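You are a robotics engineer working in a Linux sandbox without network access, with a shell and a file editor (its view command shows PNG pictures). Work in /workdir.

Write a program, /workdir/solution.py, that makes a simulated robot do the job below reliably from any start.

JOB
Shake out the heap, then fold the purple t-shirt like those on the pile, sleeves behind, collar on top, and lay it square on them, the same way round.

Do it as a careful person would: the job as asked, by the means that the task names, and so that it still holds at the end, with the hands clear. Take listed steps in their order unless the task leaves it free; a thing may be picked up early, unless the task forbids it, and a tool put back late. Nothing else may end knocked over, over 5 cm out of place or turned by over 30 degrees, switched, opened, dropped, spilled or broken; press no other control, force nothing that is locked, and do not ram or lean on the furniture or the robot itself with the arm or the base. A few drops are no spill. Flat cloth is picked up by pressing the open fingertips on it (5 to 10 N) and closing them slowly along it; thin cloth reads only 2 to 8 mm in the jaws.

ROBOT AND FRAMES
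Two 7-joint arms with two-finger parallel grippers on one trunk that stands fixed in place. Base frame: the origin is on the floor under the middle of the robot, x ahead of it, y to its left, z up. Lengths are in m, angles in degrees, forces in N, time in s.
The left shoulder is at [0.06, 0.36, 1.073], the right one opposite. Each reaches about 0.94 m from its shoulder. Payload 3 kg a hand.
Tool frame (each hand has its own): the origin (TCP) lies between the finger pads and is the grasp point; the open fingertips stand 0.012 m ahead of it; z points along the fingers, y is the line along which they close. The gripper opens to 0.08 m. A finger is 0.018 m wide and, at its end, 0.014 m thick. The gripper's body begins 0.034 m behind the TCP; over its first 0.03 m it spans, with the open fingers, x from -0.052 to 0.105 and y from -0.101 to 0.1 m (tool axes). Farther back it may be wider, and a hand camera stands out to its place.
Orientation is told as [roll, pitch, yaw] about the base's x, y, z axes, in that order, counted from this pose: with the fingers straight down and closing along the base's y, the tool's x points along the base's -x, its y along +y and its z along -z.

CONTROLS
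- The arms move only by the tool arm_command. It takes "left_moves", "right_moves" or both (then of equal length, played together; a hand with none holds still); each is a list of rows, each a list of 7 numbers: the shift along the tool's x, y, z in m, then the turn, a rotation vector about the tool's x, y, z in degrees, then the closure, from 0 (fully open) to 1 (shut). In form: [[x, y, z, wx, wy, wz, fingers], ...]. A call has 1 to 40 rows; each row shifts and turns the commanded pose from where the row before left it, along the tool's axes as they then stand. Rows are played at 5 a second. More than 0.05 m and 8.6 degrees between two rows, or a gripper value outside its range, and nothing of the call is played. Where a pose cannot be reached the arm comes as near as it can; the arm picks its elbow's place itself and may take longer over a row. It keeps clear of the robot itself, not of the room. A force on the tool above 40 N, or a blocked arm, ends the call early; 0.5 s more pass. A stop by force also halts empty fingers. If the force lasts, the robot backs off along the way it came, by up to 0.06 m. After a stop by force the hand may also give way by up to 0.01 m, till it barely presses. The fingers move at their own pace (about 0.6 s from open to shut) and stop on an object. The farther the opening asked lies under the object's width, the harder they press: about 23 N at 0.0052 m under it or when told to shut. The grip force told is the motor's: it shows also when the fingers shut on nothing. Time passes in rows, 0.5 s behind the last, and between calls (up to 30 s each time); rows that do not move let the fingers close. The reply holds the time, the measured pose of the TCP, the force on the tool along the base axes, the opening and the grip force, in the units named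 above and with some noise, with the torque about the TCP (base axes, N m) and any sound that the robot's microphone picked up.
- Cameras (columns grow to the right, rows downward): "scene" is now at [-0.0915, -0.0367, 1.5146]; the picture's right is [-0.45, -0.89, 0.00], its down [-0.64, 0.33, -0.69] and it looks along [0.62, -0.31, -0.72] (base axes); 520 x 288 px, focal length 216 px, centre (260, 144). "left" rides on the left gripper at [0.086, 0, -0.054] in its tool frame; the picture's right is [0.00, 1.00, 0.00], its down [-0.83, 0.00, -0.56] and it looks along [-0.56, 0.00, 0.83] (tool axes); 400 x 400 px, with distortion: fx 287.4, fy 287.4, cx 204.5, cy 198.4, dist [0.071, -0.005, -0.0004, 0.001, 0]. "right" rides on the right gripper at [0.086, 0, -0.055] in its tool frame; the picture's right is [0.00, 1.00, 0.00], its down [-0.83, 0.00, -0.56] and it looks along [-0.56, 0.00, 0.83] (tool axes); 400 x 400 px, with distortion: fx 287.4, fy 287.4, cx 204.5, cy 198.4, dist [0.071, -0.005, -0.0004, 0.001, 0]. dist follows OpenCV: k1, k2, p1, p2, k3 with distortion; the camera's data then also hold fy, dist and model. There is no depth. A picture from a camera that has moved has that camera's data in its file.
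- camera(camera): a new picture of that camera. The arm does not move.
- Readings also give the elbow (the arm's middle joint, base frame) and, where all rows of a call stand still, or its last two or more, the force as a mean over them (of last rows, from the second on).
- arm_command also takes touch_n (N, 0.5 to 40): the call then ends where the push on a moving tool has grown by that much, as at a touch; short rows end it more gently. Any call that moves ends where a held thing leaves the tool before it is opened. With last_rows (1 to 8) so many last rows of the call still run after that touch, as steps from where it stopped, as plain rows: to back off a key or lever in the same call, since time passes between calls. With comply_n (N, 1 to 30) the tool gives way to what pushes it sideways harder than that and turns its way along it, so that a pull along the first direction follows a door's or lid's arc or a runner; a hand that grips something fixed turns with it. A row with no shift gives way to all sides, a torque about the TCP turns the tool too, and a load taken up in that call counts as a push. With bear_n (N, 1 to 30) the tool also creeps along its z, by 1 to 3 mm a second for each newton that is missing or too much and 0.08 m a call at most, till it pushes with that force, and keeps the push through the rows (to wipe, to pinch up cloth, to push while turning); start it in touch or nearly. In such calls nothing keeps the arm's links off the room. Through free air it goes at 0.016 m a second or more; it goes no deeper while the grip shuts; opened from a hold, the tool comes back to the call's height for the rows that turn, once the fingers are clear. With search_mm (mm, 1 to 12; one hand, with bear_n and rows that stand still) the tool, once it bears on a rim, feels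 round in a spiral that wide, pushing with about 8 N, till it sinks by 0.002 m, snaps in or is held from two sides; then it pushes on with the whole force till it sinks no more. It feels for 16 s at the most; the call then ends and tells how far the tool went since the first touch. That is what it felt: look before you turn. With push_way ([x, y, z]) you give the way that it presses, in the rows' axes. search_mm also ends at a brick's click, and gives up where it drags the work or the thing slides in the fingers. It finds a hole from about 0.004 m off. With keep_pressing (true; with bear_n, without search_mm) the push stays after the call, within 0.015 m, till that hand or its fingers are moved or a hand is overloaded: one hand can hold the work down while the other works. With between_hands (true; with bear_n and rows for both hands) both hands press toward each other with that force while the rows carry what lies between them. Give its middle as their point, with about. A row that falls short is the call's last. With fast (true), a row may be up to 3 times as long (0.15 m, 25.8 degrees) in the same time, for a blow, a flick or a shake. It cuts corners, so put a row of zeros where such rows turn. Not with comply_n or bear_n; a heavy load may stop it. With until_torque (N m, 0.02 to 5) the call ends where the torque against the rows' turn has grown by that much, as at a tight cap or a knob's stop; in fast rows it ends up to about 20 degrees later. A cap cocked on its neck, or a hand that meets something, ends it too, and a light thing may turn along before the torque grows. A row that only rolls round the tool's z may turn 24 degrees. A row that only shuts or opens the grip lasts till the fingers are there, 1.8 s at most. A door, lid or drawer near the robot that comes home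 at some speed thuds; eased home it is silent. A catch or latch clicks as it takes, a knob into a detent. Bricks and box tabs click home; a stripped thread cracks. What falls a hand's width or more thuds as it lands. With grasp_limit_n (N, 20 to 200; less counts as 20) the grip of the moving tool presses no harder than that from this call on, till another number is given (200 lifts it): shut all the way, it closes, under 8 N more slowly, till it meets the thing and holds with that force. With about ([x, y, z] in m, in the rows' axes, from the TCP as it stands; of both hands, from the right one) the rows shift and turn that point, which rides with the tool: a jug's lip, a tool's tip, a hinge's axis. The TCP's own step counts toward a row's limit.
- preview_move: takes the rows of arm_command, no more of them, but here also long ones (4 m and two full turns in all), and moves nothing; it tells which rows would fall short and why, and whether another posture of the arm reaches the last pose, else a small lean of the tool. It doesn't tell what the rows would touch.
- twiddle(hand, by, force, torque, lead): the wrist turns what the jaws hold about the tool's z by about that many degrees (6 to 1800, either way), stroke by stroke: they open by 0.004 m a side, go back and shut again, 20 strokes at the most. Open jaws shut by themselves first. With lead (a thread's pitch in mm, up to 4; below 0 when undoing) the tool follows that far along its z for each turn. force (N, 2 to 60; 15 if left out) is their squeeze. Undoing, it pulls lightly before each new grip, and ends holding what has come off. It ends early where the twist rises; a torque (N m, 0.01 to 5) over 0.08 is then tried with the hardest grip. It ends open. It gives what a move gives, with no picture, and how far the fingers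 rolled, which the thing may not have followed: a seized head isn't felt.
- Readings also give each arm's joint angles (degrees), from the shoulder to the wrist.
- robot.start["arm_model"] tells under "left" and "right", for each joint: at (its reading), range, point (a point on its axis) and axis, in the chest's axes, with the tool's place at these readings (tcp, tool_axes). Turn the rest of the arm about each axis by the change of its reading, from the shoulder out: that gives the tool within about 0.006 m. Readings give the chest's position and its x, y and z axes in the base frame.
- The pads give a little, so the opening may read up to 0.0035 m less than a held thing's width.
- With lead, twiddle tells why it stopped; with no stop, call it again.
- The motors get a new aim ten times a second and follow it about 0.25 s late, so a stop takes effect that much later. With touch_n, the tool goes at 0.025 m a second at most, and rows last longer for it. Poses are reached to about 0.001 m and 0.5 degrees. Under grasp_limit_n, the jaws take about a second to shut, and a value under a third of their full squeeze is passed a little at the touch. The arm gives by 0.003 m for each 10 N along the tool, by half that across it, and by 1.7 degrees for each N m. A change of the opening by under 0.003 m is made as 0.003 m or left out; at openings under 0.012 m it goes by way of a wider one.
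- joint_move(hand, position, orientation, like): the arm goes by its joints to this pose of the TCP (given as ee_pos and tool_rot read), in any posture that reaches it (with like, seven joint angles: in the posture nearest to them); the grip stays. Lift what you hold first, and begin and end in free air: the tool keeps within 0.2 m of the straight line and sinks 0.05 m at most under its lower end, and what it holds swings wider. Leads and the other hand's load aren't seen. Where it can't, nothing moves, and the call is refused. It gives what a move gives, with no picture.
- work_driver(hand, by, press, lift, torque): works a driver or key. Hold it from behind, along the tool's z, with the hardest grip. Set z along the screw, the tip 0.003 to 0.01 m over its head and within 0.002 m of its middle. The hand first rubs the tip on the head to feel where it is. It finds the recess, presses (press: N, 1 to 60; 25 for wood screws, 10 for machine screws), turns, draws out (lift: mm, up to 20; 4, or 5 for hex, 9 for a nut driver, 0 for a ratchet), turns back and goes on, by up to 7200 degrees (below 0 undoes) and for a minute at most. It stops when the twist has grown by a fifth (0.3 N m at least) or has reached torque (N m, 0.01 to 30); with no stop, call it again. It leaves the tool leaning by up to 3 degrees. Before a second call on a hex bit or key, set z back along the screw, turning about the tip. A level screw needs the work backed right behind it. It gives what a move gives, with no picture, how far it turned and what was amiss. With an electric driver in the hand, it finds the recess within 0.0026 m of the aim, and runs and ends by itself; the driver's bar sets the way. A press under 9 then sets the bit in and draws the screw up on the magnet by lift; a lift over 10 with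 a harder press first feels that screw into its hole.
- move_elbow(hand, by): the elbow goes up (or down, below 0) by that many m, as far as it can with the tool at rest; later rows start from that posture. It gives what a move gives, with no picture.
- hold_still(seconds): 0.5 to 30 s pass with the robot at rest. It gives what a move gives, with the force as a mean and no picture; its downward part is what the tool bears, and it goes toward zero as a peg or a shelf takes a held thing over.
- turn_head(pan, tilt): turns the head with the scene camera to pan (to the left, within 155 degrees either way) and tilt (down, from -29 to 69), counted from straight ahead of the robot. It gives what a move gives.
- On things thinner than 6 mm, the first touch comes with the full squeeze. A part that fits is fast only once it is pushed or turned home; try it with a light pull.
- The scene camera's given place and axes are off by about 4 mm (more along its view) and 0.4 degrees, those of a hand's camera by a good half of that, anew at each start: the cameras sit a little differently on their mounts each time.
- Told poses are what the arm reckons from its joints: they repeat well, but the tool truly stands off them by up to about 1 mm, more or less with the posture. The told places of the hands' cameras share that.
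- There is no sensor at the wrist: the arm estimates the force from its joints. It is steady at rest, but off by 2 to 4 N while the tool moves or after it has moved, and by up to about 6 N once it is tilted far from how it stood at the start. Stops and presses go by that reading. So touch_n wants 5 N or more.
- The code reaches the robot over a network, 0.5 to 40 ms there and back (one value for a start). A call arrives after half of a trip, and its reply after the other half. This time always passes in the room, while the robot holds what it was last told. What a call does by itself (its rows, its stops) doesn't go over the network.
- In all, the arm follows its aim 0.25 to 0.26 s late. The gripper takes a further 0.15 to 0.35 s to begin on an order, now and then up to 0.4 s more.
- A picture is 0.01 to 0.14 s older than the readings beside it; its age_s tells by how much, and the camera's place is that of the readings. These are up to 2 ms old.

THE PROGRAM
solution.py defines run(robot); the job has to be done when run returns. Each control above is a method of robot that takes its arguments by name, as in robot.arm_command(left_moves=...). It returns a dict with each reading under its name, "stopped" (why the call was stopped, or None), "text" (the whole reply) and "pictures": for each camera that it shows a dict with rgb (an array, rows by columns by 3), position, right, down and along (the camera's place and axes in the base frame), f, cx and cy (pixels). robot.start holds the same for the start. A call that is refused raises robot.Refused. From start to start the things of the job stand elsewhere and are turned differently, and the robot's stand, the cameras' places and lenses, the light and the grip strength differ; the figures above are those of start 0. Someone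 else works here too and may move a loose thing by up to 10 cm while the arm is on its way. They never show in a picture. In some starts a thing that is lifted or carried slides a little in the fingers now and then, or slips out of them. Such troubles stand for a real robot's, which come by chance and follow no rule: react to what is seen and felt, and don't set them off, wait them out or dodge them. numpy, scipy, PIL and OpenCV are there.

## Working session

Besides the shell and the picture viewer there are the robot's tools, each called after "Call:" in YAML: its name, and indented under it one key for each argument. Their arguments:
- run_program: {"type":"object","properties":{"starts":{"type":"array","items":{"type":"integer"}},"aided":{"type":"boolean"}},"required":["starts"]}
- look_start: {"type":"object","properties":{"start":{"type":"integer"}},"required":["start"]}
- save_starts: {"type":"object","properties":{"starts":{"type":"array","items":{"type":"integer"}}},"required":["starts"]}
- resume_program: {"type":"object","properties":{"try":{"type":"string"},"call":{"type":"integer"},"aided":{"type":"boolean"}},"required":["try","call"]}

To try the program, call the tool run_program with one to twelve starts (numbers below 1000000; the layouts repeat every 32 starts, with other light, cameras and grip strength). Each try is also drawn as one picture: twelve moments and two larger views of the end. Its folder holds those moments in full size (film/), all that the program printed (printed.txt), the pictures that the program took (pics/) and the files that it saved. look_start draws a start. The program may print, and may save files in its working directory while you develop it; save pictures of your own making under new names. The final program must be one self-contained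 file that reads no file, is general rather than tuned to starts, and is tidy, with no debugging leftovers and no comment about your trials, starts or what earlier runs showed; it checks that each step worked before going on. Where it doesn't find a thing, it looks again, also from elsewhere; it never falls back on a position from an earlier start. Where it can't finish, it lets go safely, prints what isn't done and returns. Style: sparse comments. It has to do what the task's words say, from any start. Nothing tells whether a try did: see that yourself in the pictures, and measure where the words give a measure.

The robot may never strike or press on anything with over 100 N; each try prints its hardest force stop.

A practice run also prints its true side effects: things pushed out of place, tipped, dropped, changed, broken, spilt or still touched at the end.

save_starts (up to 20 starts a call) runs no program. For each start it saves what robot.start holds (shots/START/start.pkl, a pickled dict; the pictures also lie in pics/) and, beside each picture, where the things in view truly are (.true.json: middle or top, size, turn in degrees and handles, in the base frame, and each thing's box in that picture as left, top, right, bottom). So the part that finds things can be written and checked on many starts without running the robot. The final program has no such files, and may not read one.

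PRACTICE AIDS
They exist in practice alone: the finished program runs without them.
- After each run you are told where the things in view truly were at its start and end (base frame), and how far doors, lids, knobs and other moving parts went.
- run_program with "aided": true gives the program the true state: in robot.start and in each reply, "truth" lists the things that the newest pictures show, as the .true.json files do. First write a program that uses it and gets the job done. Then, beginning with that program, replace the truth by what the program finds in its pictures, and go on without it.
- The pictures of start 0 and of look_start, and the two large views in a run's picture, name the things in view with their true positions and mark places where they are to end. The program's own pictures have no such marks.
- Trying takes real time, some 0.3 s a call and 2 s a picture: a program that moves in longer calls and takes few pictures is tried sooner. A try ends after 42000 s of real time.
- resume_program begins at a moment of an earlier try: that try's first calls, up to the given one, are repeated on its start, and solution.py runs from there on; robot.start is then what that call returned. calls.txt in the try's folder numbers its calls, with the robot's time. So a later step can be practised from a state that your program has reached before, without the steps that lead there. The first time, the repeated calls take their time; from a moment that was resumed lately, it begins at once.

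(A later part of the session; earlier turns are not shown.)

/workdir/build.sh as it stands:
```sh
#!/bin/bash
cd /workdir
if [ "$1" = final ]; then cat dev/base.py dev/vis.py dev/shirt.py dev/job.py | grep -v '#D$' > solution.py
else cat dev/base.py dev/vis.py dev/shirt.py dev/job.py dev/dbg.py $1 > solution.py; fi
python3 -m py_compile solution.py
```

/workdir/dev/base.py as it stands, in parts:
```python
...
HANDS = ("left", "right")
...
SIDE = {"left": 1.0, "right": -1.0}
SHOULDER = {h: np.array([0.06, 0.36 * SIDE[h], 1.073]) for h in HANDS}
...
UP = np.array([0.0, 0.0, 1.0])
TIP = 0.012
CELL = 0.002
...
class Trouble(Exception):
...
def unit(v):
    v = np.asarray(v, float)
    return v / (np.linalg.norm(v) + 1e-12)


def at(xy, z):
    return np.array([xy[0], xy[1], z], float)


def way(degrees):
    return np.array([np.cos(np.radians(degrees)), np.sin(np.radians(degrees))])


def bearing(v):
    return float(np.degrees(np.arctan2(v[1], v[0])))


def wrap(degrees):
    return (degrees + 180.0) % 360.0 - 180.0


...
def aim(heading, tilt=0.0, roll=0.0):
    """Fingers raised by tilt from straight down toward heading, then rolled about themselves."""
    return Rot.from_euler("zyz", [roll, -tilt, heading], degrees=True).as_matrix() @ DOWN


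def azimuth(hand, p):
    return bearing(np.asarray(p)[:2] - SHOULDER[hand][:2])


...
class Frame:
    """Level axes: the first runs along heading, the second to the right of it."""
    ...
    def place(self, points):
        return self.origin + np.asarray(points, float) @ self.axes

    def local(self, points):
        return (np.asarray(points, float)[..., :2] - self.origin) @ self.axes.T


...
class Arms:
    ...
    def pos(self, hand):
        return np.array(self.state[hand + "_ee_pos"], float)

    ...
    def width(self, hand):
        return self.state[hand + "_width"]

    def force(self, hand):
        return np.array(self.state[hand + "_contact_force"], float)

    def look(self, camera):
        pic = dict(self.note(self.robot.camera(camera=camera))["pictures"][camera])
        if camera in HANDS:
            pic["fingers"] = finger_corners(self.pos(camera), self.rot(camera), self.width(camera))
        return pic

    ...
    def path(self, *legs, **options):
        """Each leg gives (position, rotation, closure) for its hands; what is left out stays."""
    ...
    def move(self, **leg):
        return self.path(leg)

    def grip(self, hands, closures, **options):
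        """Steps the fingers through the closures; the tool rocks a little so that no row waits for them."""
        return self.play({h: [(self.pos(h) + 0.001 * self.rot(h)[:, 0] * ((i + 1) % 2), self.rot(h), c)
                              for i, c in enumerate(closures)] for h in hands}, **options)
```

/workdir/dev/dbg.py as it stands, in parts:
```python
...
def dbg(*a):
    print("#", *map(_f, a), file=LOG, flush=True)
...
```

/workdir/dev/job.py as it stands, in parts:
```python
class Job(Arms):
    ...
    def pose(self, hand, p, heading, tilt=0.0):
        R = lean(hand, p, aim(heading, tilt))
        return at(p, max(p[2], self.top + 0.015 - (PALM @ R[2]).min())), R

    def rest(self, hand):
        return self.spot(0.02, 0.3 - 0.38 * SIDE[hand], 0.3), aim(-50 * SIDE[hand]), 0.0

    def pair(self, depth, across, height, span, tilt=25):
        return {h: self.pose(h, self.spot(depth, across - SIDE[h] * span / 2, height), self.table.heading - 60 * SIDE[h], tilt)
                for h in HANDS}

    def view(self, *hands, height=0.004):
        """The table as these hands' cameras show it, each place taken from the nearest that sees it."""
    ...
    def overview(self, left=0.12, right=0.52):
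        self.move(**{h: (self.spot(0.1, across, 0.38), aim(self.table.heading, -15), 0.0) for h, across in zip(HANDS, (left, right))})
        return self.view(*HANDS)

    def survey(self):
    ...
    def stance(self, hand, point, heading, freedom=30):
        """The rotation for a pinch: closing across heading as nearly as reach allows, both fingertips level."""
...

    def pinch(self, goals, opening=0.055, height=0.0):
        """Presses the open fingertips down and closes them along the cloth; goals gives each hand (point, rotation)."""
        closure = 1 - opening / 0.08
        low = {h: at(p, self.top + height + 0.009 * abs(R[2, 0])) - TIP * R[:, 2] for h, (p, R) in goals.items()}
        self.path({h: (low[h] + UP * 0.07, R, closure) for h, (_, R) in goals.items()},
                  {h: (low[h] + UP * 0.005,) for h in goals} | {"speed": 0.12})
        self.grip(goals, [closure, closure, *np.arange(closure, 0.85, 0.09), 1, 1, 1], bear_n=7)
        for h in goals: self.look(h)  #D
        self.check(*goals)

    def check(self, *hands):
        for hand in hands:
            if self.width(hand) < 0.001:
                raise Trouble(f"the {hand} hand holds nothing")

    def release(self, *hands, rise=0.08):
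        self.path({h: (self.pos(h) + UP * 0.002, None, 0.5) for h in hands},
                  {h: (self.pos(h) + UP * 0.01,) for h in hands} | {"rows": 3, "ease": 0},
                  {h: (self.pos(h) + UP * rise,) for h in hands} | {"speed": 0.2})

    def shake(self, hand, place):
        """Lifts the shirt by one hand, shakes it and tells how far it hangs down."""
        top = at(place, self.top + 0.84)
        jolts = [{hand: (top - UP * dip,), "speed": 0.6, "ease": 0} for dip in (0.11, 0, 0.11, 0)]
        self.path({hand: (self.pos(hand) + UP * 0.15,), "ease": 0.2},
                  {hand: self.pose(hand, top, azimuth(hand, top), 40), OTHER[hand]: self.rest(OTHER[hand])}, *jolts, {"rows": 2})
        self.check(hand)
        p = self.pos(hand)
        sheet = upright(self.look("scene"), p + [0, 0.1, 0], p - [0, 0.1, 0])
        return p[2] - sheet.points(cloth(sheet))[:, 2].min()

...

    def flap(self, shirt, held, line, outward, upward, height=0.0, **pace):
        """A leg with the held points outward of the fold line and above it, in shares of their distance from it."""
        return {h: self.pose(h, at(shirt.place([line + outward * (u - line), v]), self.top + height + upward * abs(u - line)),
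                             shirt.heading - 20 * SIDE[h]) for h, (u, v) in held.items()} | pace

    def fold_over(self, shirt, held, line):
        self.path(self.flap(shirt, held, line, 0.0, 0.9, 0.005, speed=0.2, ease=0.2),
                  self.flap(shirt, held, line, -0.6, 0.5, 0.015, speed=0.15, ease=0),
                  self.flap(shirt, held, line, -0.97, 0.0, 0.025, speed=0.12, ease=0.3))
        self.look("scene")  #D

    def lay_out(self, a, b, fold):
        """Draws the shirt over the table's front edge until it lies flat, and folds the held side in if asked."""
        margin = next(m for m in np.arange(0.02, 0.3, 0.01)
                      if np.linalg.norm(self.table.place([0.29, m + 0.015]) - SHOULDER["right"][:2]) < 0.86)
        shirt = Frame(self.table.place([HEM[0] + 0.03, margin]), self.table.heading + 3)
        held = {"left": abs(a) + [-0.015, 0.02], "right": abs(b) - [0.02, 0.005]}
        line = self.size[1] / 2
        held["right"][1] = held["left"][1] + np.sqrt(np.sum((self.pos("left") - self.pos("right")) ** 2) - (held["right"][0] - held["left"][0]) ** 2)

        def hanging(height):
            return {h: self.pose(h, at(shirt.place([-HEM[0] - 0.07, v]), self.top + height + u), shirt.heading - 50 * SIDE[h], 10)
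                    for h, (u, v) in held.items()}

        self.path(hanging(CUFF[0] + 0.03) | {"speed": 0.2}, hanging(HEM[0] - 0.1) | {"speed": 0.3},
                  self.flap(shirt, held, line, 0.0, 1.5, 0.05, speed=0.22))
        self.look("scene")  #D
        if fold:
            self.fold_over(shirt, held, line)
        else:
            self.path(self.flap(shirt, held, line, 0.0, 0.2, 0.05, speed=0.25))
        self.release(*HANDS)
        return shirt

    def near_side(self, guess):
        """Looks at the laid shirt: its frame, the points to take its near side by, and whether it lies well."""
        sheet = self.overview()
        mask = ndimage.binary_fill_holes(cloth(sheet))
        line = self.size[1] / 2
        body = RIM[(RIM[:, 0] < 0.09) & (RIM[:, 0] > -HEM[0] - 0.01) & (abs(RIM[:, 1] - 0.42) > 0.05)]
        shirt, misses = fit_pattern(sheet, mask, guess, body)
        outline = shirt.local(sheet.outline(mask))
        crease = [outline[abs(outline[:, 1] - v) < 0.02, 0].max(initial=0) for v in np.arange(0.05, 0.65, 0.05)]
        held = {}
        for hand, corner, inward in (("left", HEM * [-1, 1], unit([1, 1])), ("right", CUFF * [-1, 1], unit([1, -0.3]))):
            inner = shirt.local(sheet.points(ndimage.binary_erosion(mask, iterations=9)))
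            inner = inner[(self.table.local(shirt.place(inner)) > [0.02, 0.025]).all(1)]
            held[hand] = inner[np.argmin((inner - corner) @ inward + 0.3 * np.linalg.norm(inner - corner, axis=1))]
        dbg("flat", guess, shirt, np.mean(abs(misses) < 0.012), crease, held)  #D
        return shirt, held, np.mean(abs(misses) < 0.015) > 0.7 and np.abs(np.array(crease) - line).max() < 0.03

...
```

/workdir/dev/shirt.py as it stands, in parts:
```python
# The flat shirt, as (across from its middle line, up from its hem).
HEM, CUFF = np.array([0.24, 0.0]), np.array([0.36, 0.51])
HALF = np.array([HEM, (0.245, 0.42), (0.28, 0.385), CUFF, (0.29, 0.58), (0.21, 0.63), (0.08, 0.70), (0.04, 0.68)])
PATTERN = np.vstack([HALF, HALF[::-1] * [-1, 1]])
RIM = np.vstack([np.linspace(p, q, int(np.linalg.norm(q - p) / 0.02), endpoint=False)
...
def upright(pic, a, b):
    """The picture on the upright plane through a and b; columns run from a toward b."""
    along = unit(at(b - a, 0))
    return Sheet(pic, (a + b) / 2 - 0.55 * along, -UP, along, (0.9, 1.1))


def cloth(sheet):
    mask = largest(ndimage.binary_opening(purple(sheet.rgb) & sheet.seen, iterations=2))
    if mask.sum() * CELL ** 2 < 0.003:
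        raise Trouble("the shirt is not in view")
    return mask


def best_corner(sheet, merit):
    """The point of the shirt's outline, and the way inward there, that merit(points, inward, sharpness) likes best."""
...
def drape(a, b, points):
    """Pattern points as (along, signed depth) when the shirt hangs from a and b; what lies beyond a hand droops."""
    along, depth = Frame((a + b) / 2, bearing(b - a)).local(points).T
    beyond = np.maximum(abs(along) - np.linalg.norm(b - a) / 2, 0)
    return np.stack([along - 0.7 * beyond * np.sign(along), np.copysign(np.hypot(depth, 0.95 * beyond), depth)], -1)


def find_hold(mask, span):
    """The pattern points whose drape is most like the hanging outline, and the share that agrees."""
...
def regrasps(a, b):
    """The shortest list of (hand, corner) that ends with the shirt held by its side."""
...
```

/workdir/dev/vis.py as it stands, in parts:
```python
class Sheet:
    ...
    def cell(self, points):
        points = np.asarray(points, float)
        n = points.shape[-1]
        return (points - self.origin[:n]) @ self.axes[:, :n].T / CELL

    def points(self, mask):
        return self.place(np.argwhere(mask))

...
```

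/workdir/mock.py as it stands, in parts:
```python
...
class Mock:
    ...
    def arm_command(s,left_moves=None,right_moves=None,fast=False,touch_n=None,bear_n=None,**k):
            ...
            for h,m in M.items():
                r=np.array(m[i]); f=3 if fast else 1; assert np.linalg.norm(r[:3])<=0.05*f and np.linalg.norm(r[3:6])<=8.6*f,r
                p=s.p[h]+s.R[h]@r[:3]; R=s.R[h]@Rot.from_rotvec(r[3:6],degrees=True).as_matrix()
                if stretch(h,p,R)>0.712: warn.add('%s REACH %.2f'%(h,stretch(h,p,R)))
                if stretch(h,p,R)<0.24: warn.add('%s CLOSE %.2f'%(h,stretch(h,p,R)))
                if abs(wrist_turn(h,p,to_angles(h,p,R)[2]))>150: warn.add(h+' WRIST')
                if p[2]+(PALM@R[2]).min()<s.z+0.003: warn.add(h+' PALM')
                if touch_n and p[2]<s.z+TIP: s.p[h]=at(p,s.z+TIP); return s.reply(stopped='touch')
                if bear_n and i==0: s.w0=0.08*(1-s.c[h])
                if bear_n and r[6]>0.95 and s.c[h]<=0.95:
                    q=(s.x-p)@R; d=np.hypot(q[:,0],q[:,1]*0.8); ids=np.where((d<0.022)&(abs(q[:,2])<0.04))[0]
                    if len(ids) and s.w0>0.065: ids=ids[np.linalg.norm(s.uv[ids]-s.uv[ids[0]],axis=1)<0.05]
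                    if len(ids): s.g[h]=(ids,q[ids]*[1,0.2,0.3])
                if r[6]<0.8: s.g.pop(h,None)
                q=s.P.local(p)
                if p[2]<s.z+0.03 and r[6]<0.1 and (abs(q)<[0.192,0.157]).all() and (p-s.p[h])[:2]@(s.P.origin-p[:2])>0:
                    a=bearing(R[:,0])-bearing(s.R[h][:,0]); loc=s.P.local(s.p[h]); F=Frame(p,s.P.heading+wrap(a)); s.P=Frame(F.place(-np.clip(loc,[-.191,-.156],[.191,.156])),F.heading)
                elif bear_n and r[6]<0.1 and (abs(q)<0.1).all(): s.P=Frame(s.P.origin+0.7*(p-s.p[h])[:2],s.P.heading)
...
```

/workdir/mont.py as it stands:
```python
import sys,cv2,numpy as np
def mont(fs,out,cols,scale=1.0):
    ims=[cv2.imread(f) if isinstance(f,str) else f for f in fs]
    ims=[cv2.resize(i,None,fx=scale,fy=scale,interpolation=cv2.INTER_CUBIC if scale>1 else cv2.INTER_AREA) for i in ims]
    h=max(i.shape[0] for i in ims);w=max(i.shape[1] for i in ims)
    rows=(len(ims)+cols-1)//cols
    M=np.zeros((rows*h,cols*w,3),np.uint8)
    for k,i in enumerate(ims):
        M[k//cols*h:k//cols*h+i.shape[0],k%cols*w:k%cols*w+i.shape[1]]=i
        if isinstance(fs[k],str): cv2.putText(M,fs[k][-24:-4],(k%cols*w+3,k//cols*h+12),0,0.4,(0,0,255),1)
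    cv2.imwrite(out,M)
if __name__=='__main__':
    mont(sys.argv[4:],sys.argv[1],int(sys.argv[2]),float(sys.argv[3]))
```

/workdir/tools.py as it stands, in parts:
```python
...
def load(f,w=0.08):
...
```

View /workdir/pics/m.png

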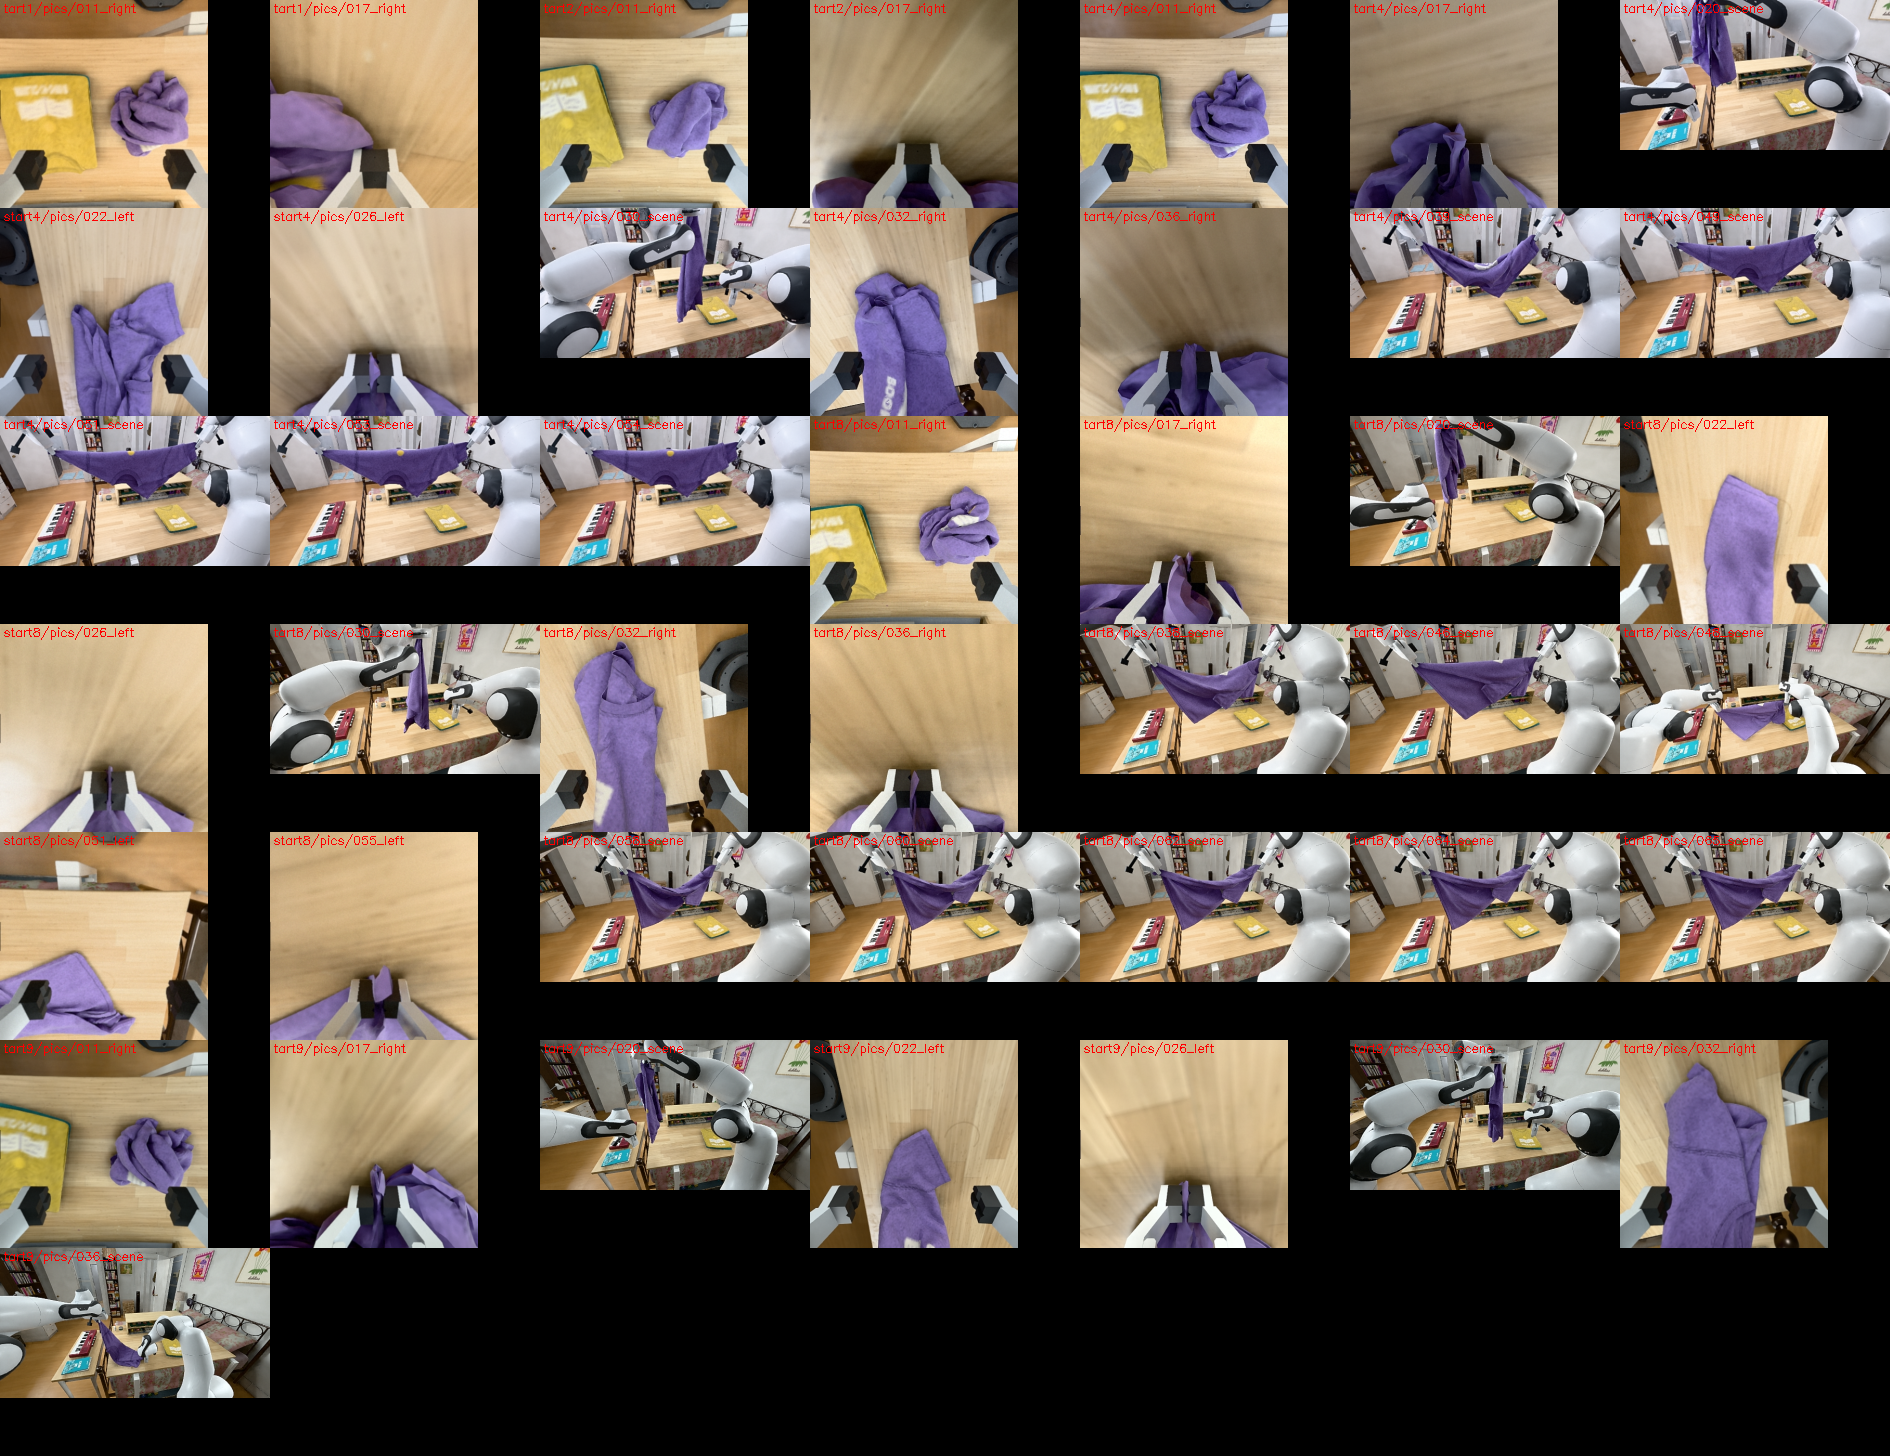

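```bash
cd /workdir && cat > pinches.py <<'E'
import sys,re,glob
for f in sys.argv[1:]:
    L=open(f+'/trace.txt').read().split('\n'); top=None; prev=None
    for i,l in enumerate(L):
        if l.startswith('# survey'): top=float(l.split()[2])
        if re.match(r'\d+ \S+ grip<pinch',l):
            j=max(k for k in range(i) if re.match(r'\d+ ',L[k]) and 'look' not in L[k])
            for d in (1,2):
                a,b=L[j+d].split(),L[i+d].split()
                if float(a[6])>0.03 and float(b[6])<float(a[6])-0.01:
                    print(f[-7:],l.split()[0],b[0],'before %.1f'%(1000*(eval(a[1])[2]-top-0.012)),a[4],'after %.1f'%(1000*(eval(b[1])[2]-top-0.012)),b[4],'w',b[6],b[7],b[2],'dt %.1f'%(float(l.split()[1])-float(L[j].split()[1])))
E
python3 pinches.py runs/010_start*; sed -n '27,29p' runs/010_start9/calls.txt | cut -c1-900; grep -h -A1 'look<spread' runs/010_start4/trace.txt | tail -1 | cut -c1-130;  grep -h -A1 'look<spread' runs/010_start8/trace.txt | grep T | sed -n '5p;9p' | cut -c1-130
```

```text
_start0 13 r before 11.7 [-0.3,-0.3,0.6] after 3.8 [-2.2,0.4,7.5] w 0.0084 23.0 [0,0,101] dt 3.3
_start0 20 l before 5.8 [0.4,0.1,0.5] after 2.2 [0.5,-0.8,6] w 0.0042 19.1 [-0,-1,-57] dt 2.8
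_start0 28 r before 5.2 [-0.3,0.2,0.4] after 2.2 [-0.2,0,5.6] w 0.0038 23.7 [0,-1,60] dt 3.4
_start0 48 r before 5.0 [-0.3,-0.4,1.3] after 2.8 [0.9,-0.1,7.6] w 0.0042 23.2 [-0,-0,41] dt 3.3
_start1 13 r before 14.4 [-2.3,-0.2,10] after 9.0 [-1.6,1.8,4.5] w 0.0 19.1 [-0,0,-78] dt 3.3
_start2 13 r before 12.0 [0.2,0.9,0.8] after 4.0 [0,-1.1,2.2] w 0.0 24.3 [-0,-0,118] dt 3.3
_start4 13 r before 11.6 [0.9,-0.1,1.9] after 4.0 [0.3,-0.7,6.7] w 0.0094 24.7 [0,-0,-12] dt 3.3
_start4 20 l before 5.8 [-0.6,1.3,-1] after 3.0 [-0.8,0.4,6.3] w 0.0044 20.8 [0,-0,-109] dt 3.3
_start4 28 r before 6.9 [0.3,0.7,2.9] after 3.7 [-0.3,2.1,6.5] w 0.0083 2.9 [-0,0,66] dt 2.7
_start8 13 r before 11.3 [1.1,-2.7,0.7] after 2.8 [-0.4,1.1,4.7] w 0.0087 19.9 [0,-0,12] dt 3.3
_start8 20 l before 4.6 [-0.6,1,1.7] after 2.2 [-1.4,0.9,7.2] w 0.0027 37.3 [0,-1,-68] dt 2.7
_start8 28 r before 4.8 [0.7,-0.9,-0.7] after 1.1 [-0.8,-0.2,7.2] w 0.0038 33.4 [-0,-0,69] dt 2.7
_start8 46 l before 4.9 [-0.4,1.4,1.2] after 2.2 [0.6,0.3,6.9] w 0.0057 3.8 [-0,-0,-11] dt 2.8
_start9 13 r before 12.4 [-0.2,-1.4,2.9] after 9.1 [0.7,0.3,6.9] w 0.006 18.3 [1,-0,-61] dt 3.3
_start9 20 l before 5.3 [-0.3,1.1,0.3] after 2.6 [0.4,-1.3,5.5] w 0.0038 32.9 [0,-0,-106] dt 2.7
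_start9 28 r before 5.5 [0.1,0.5,-0.4] after 1.1 [-20.2,1.7,20.4] w 0.0347 0.0 [0,0,76] dt 1.6
27 42.7 s arm_command
28 44.3 s arm_command
29 44.3 s camera
    T [[0.582,-0.493,1.389],[0.567,-0.229,1.134],[0.54,0.236,1.425],[0.554,-0.458,1.316]] [0.55,-0.094,1.246] 0.16 C [[0.566,-0.55
    T [[0.557,0.005,1.051],[0.516,0.229,1.448],[0.541,-0.236,1.167],[0.603,-0.502,1.211]] [0.545,-0.502,1.45] 0.13 C [[0.6,-0.507,
    T [[0.522,0.169,1.434],[0.559,0.102,1.043],[0.502,-0.075,1.397],[0.558,-0.336,1.232]] [0.537,-0.444,1.459] 0.17 C [[0.551,0.14
```

```bash
cd /workdir && cat > hang.py <<'E'
from tools import *
import re,os
def states(run):
    L=open(run+'/trace.txt').read().split('\n'); out=[]; P={}
    fs=sorted(glob.glob(run+'/pics/*.png'),key=lambda f:int(os.path.basename(f).split('_')[0]))
    fs=[f for f in fs if not os.path.basename(f).startswith('000')]; k=0
    for i,l in enumerate(L):
        if l.startswith('    l ') or l.startswith('    r '): P[l[4]]=np.array(eval(l.split()[1])); P[l[4]+'w']=float(l.split()[6])
        if l.startswith('# survey'): P['top']=float(l.split()[2])
        if re.match(r'\d+ \S+ look',l):
            T=None
            if L[i+1].startswith('    T'): t=L[i+1].split(); T=np.array(eval(t[1])+[eval(t[2])])
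            out.append(dict(P,file=fs[k],call=int(l.split()[0]),where=l.split()[2],T=T)); k+=1
    return out
if __name__=='__main__':
    ims=[]
    for run in sys.argv[1:]:
        S=states(run)
        for s,n in zip(S,S[1:]+[{'where':''}]):
            if 'spread' in s['where'] and 'spread' not in n['where']:
                sh=upright(load(s['file']),s['l'],s['r']); im=sh.rgb[:360,40:510,::-1].copy()
                im=np.clip(im*1.5,0,255).astype(np.uint8)
                if s['T'] is not None:
                    for k,c in enumerate(sh.cell(s['T'])): cv2.putText(im,'HHCCN'[k],(int(c[1])-44,int(c[0])+5),0,0.5,(0,255,0),1)
                cv2.putText(im,s['file'][5:],(3,350),0,0.45,(0,0,255),1); ims.append(im)
    mont(ims,'pics/m.png',4 if len(ims)>6 else 3)
E
python3 hang.py runs/010_start[048]
```

```text
(no output)
```

View /workdir/pics/m.png

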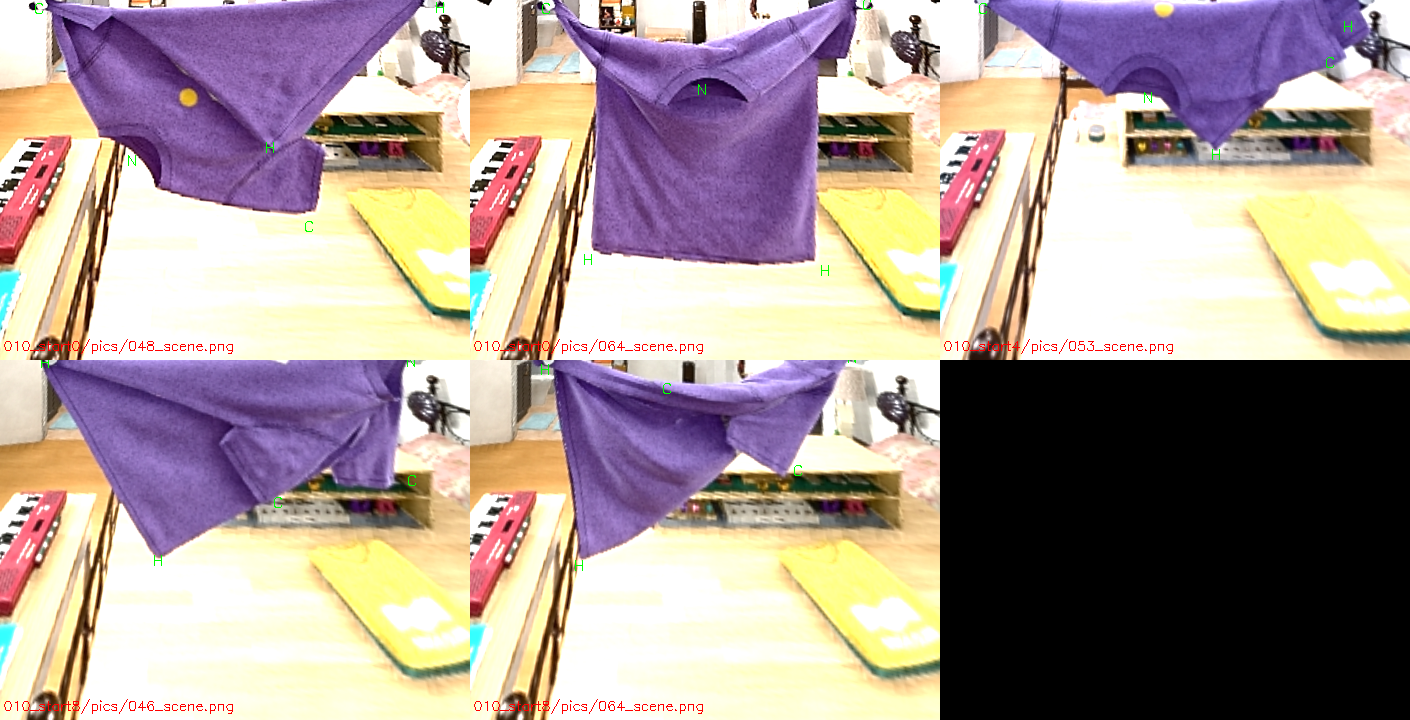

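```bash
cd /workdir && for s in 4 8 0; do for h in l r; do echo -n "$s $h: "; grep "^    $h " runs/010_start$s/trace.txt | awk '$7<0.03{printf "%.1f/%d ", $7*1000,$8} $7>=0.03{printf ". "}'; echo; done; done; python3 - <<'E'
from hang import *
S=states('runs/010_start0'); ims=[]
for s in S:
    if s['call'] in (18,46): ims.append(top(load(s['file']),s['top']+0.003,0.85,0.4,0.1,-0.6,0.001))
    if s['call'] in (57,): ims.append(top(load(s['file']),s['top']+0.003,0.85,0.4,0.2,-0.5,0.001))
mont(ims,'pics/m.png',3,0.8)
E
```

```text
4 l: . . . . . . . . . . . . 4.4/20 4.4/20 4.3/20 4.3/20 4.3/19 4.3/20 4.1/20 4.1/20 4.1/20 4.1/20 4.1/20 4.3/19 4.3/20 4.3/20 
4 r: . . . . . . . . 9.4/24 8.7/23 8.5/23 8.5/23 8.5/23 . . . . 8.3/2 4.6/23 4.6/23 4.6/23 4.6/23 4.6/23 4.6/23 4.6/23 4.8/23 
8 l: . . . . . . . . . . . . 2.7/37 2.7/37 2.7/36 2.7/37 2.7/36 2.7/37 2.7/37 2.7/37 2.7/37 2.7/36 2.7/36 2.7/36 . . . 5.7/3 4.2/36 4.2/36 4.2/37 4.2/37 
8 r: . . . . . . . . 8.7/19 8.0/17 8.0/16 8.0/16 8.0/16 . . . . 3.8/33 3.8/32 3.8/33 3.8/32 3.8/33 3.8/33 3.8/33 3.8/32 3.8/33 3.8/33 3.8/32 3.8/33 3.8/33 3.8/33 3.8/33 
0 l: . . . . . . . . . . . . 4.2/19 4.2/18 4.2/19 4.2/19 4.2/19 4.2/18 4.2/19 4.2/18 4.2/18 4.2/18 4.2/18 4.2/19 4.2/18 4.2/18 4.2/18 4.2/18 4.2/19 4.2/19 4.2/19 4.2/18 4.2/18 . . 
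0 r: . . . . . . . . 8.4/23 8.0/22 7.6/22 7.6/21 7.6/21 . . . . 3.8/23 3.8/22 3.8/23 3.8/23 3.8/23 3.8/23 3.8/23 3.8/23 . . . 4.2/23 3.8/23 3.8/22 3.8/23 3.8/23 3.8/23 3.8/23 
```

View /workdir/pics/m.png

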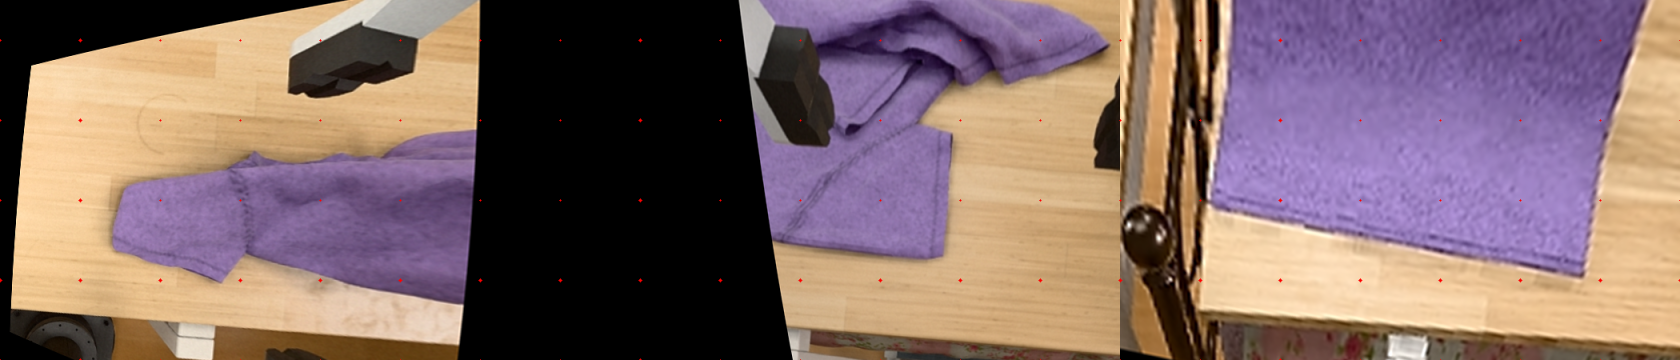

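```bash
cd /workdir && cat > ed.py <<'E'
def swap(file, start, end, text):
    s=open(file).read(); a=s.index(start); b=s.index(end,a+1) if end else len(s)
    open(file,'w').write(s[:a]+text+s[b:])
def sub(file, old, new):
    s=open(file).read(); assert s.count(old)>=1,(old,s.count(old)); open(file,'w').write(s.replace(old,new))
J,B,V,S='dev/job.py','dev/base.py','dev/vis.py','dev/shirt.py'
E
python3 - <<'E'
from ed import *
swap(S,"HEM, CUFF =","PATTERN =",'''HEM, CUFF, NECK = np.array([0.24, 0.0]), np.array([0.352, 0.54]), np.array([0.08, 0.7])
HALF = np.array([HEM, (0.24, 0.425), (0.282, 0.402), CUFF, NECK, (0.04, 0.682)])
''')
swap(J,"    def pinch(","    def check(",'''    def pinch(self, goals, opening=0.055):
        """Presses the open fingertips down and closes them along the cloth; goals gives each hand (point, rotation)."""
        closure = 1 - opening / 0.08
        low = {h: at(p, self.top + 0.009 * abs(R[2, 0])) - TIP * R[:, 2] for h, (p, R) in goals.items()}
        self.path({h: (low[h] + UP * 0.07, R, closure) for h, (_, R) in goals.items()},
                  {h: (low[h] + UP * 0.006,) for h in goals} | {"speed": 0.12})
        try:
            self.grip(goals, [closure, closure, *np.arange(closure, 0.85, 0.09), 1, 1, 1], bear_n=6)
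        except Trouble:
            self.path({h: (self.pos(h) + UP * 0.003,) for h in goals})
        self.squeeze(*goals)

    def squeeze(self, *hands):
        if min(self.state[h + "_grip_force"] for h in hands) < 14:
            self.grip(hands, [1] * 6)
        for h in hands: self.look(h)  #D
        self.check(*hands)

''')
swap(J,"    def shake(","    def flap(",'''    def shake(self, place):
        """Lifts the shirt in the right hand, shakes it and tells how far it hangs down."""
        top = at(place, self.top + 0.85)
        jolts = [dict(right=(top - UP * dip,), speed=0.6, ease=0) for dip in (0.11, 0, 0.11, 0)]
        self.path(dict(right=(self.pos("right") + UP * 0.1,), ease=0.2),
                  dict(right=self.pose("right", top, azimuth("right", top), 40), left=self.rest("left")), *jolts, dict(rows=2))
        self.check("right")
        sheet = upright(self.look("scene"), top + [0, 0.1, 0], top - [0, 0.1, 0])
        return top[2] - sheet.points(cloth(sheet))[:, 2].min()

    def take_tail(self, hand):
        """Shakes the shirt, trails its lowest end on the table and pinches that."""
        start, end = self.table.place([[0.15, 0.08], [0.15, 0.5]])
        length = self.shake(start)
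        dbg("length", length)  #D
        toward = bearing(end - start)
        watch = {hand: (at(start + 0.05 * way(toward), self.top + 0.24), aim(toward if hand == "left" else 0, -8), 0.0)}
        trail = dict(right=self.pose("right", at(end, self.top + max(length - 0.19, 0.15)), azimuth("right", end), 20), speed=0.25)
        self.path(dict(right=self.pose("right", at(start, self.top + length + 0.05), azimuth("right", start), 30)), watch | trail)
        if hand == "right":
            self.path(dict(right=(at(end, self.top + 0.2), aim(0))), dict(right=(at(end, self.top + 0.21), None, 0.0), rows=4), watch)
        tip, inward = best_corner(self.view(hand), lambda p, inward, sharp: 0.04 * sharp - p @ way(toward))
        heading = toward + np.clip(wrap(bearing(inward) - toward), -45, 45)
        self.pinch({hand: (tip + 0.02 * inward, self.stance(hand, tip, heading, 45))})

    def pick_up(self):
        """Takes the heap by its top, or a shirt that lies flatter by a corner."""
        sheet = self.overview()
        mask = ndimage.binary_fill_holes(cloth(sheet))
        middle = sheet.place(np.unravel_index(np.argmax(ndimage.distance_transform_edt(mask)), mask.shape))[:2]
        if mask.sum() * CELL ** 2 < 0.08:
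            self.path(dict(left=self.rest("left"), right=self.pose("right", at(middle, self.top + 0.16), 0) + (0.0,)),
                      dict(right=(at(middle, self.top + 0.042),), speed=0.2))
            self.grip(["right"], [0.4, 1, 1, 1, 1, 1])
            if self.width("right") > 0.001:
                return
            sheet = self.overview()

        def merit(p, inward, sharp):
            depth, across = self.table.local(p).T
            handy = (np.linalg.norm(p - SHOULDER["right"][:2], axis=1) < 0.78) & (depth > 0.02) & (across > 0.1)
            clear = (abs(self.home.local(p)) > self.size / 2 + 0.06).any(1)
            return np.linalg.norm(p - middle, axis=1) + 0.04 * sharp + handy + clear

        tip, inward = best_corner(sheet, merit)
        self.move(left=self.rest("left"))
        self.pinch({"right": (tip + 0.035 * inward, self.stance("right", tip, bearing(inward)))}, opening=0.07)

    def spread(self, span, widest):
        """Holds the shirt up, draws it taut, shakes it and tells where on the pattern it is held."""
        low = min(self.pos(h)[2] for h in HANDS)
        jolts = [self.pair(0.1, 0.3, height, span) | {"speed": 0.6, "ease": 0} for height in (0.64, 0.74)]
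        self.path({h: (self.pos(h) + UP * 0.12,) for h in HANDS if self.pos(h)[2] < low + 0.05} | {"ease": 0.2},
                  self.pair(0.1, 0.3, 0.74, span), *jolts, {"rows": 2})
        while True:
            self.check(*HANDS)
            sheet = upright(self.look("scene"), self.pos("left"), self.pos("right"))
            mask = cloth(sheet)
            sag = np.argmax(mask[:, 265:285].any(1)) * CELL
            pull = (self.force("left") - self.force("right"))[:2] @ self.table.axes[1] / 2
            dbg("spread", span, sag, pull)  #D
            if sag < 0.014 or pull > 3.0 or span > widest - 0.005:
                break
            span = min(span + np.clip(0.7 * sag, 0.015, 0.04), widest)
            self.path(self.pair(0.1, 0.3, 0.74, span) | {"speed": 0.15, "rows": 3})
        whole = ndimage.binary_fill_holes(mask)
        a, b, share = find_hold(whole, min(span, 0.77))
        printed = np.count_nonzero(whole & ~mask) * CELL ** 2
        dbg("hold", a, b, share, printed)  #D
        if share < 0.7:
            raise Trouble("the shirt is still tangled")
        return a, b, printed > 0.002

    def regrasp(self, a, b, hand, corner):
        """Trails the shirt onto the table and moves one hand over to a corner that hangs free."""
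        span = np.linalg.norm(self.pos("left") - self.pos("right"))
        (along, depth), further = drape(a, b, [corner[0], corner[0] + 0.02 * corner[1]])
        expected = unit([abs(depth) - abs(further[1]), further[0] - along]) @ self.table.axes
        across = np.clip(0.3 - 0.08 * SIDE[hand] - along, max(span / 2 - 0.14, 0.18), 0.72 - span / 2)
        self.path(self.pair(-0.03, max(across, 0.28), abs(depth) + 0.1, span),
                  self.pair(-0.03, max(across, 0.28), abs(depth) - 0.03, span) | {"speed": 0.25},
                  self.pair(0.34, across, max(abs(depth) - 0.2, 0.1), span, 10) | {"speed": 0.25})
        self.look("scene")  #D
        self.release(hand, rise=0.04)
        goal = self.table.place([0.06, across + along])
        heading = azimuth(hand, goal)
        self.move(**{hand: self.pose(hand, at(goal - 0.05 * way(heading), self.top + 0.24), heading, -12) + (0.0,)})
        tip, inward = best_corner(self.view(hand), lambda p, inward, sharp:
                                  0.06 * sharp + 0.06 * inward @ expected - np.linalg.norm(p - goal, axis=1) / 2 - 0.4 * p[:, 0])
        dbg("regrasp", hand, corner[0], goal, tip, self.table.local(tip))  #D
        point = tip + 0.02 * inward
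        point += self.table.axes[0] * max(0.015 - self.table.local(point)[0], 0)
        self.pinch({hand: (point, self.stance(hand, point, np.clip(bearing(inward), -45, 45), 45))})
        return np.linalg.norm(corner[0] - (b if hand == "left" else a)) - 0.035

    def open_out(self):
        """Ends with the shirt hanging flat by one side, its hem in the left hand."""
        if not 0.001 < self.width("right") < 0.025:
            self.pick_up()
        self.take_tail("right")
        self.take_tail("left")
        span = min(np.linalg.norm(self.pos("left") - self.pos("right")) + 0.04, 0.75)
        a, b, printed = self.spread(span, 0.8)
        for _ in range(4):
            steps = regrasps(a, b)
            if not steps:
                return a, b, printed
            span = self.regrasp(a, b, *steps[0])
            a, b, printed = self.spread(span - 0.03, span + 0.01)
        raise Trouble("the shirt did not open out")

''')
swap(J,"    def lay_out(","    def near_side(",'''    def lay_out(self, a, b, fold):
        """Draws the shirt over the table's front edge until it lies flat, and folds the held side in if asked."""
        shirt = Frame(self.table.place([HEM[0] + 0.03, 0.035]), self.table.heading + 5)
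        span = np.linalg.norm(self.pos("left") - self.pos("right"))
        along = unit(abs(b) - abs(a))
        held = {"left": abs(a) + [-0.015, 0.015]}
        held["right"] = held["left"] + span * along
        line = self.size[1] / 2

        def level(back, height, **pace):
            return {h: self.pose(h, at(shirt.place(p - back * along[::-1] * [1, -1]), self.top + height), shirt.heading - 50 * SIDE[h], 10)
                    for h, p in held.items()} | pace

        self.path(level(0.64, 0.72, speed=0.2), level(0.64, 0.5, speed=0.3))
        self.look("scene")  #D
        self.path(level(0.2, 0.34, speed=0.22))
        self.look("scene")  #D
        self.path(self.flap(shirt, held, line, 0.3, 0.7, 0.04, speed=0.22))
        self.look("scene")  #D
        if fold:
            self.fold_over(shirt, held, line)
        else:
            self.path(self.flap(shirt, held, line, 0.0, 0.2, 0.05, speed=0.25))
        self.release(*HANDS)
        return shirt

''')
E
cat > dev/x1.py <<'E'


def run(robot):
    job = Job(robot)
    job.survey()
    for attempt in range(2):
        try:
            a, b, printed = job.open_out()
            shirt, held, good = job.near_side(job.lay_out(a, b, True))
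            break
        except Trouble as trouble:
            print("not done:", trouble)
            if job.state["time"] > 62: break
            job.release("left", rise=0.02)
    job.look("scene")
E
./build.sh dev/x1.py; sed -i 's/if bear_n and i==0: s.w0/if i==0: s.w0/; s/if bear_n and r\[6\]>0.95 and s.c\[h\]<=0.95/if r[6]>0.95 and s.c[h]<=0.95/' mock.py
cat > mk.sh <<'E'
cd /workdir; for s in "$@"; do python3 mock.py $s > /tmp/m$s 2>&1 & done; wait; for s in "$@"; do echo == $s; tail -n 25 /tmp/m$s; grep -h '^#' mock/$s/trace.txt | grep -v 'spread\|survey\|length' | cut -c1-150; done
E
export OMP_NUM_THREADS=1; bash mk.sh 0 1 2 3
```

```text
== 0
not done: the shirt is still tangled
41 ['right REACH 0.74', 'right REACH 0.76', 'right REACH 0.78']
not done: the shirt is still tangled
end 93.2000000000007 Frame([0.709,-0.791],-4.0) ((0.709, -0.791), -4) [-0.2199,-0.9792] [-0.1789,-0.1649]
# hold [0.1888,0.636] [-0.24,0] 0.6722 0
# hold [0.24,0] [-0.1888,0.636] 0.6934 0.0029
== 1
not done: the shirt is still tangled
41 ['right REACH 0.73', 'right REACH 0.75', 'right REACH 0.77']
not done: the shirt is still tangled
end 90.80000000000067 Frame([0.737,-0.573],4.0) ((0.737, -0.573), 4) [-0.1811,-0.8375] [-0.1209,-0.033]
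# hold [0.1888,0.636] [-0.24,0] 0.6885 0
# hold [0.24,0] [-0.1888,0.636] 0.583 0.0024
== 2
70 ['right REACH 0.72', 'right REACH 0.73', 'right REACH 0.74']
72 ['right REACH 0.72']
end 98.40000000000076 Frame([0.786,-0.505],10.0) ((0.786, -0.505), 10) [-0.2441,-0.7073] [0.2465,-0.1464]
# hold [0.1888,0.636] [-0.24,0] 0.7047 0
# regrasp left [0.24,0] [0.5519,-0.1303] [0.65,-0.132] [0.1576,0.3846]
# hold [0.24,0.0607] [-0.2,0] 0.9069 0
# regrasp right [0.352,0.54] [0.5399,0.0224] [0.476,-0.018] [-0.0069,0.2573]
# hold [0.24,0.0202] [0.322,0.4809] 0.8942 0.0131
# flat Frame([0.7346,0.2253],9.5) Frame([0.8256,0.1882],2.0) 0.5849 [0.0888,0.0888,0.0877,0.0861,0.0855,0.0933,0.0987,0.0951,0.1062,0.1236,0.0539,0] {
== 3
end 97.50000000000074 Frame([0.675,-0.714],-9.0) ((0.675, -0.714), -9) [-0.3015,-0.7329] [0.1666,-0.0528]
# hold [0.2613,0.5933] [-0.24,0] 0.8778 0
# regrasp right [-0.352,0.54] [0.4751,-0.3159] [0.542,-0.274] [0.1238,0.3235]
# hold [0.3339,0.5507] [-0.3339,0.5507] 0.8777 0.0116
# regrasp left [-0.24,0] [0.4716,-0.3658] [0.42,-0.348] [0.0073,0.4059]
# hold [0.2,0] [0.342,0.5203] 0.8895 0
# flat Frame([0.708,0.0036],1.0) Frame([0.7518,0.0132],-0.1) 0.566 [0.1144,0.1165,0.1145,0.1146,0.1107,0.1089,0.107,0.1052,0.1053,0.1054,0.1075,0.1356
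```

```bash
cd /workdir && python3 mont.py pics/m.png 4 0.7 mock/0/039_scene.png mock/1/039_scene.png $(ls mock/0/*scene.png | tail -1) $(ls mock/1/*scene.png | tail -1) $(ls mock/3/*.png | tail -8)
```

```text
(no output)
```

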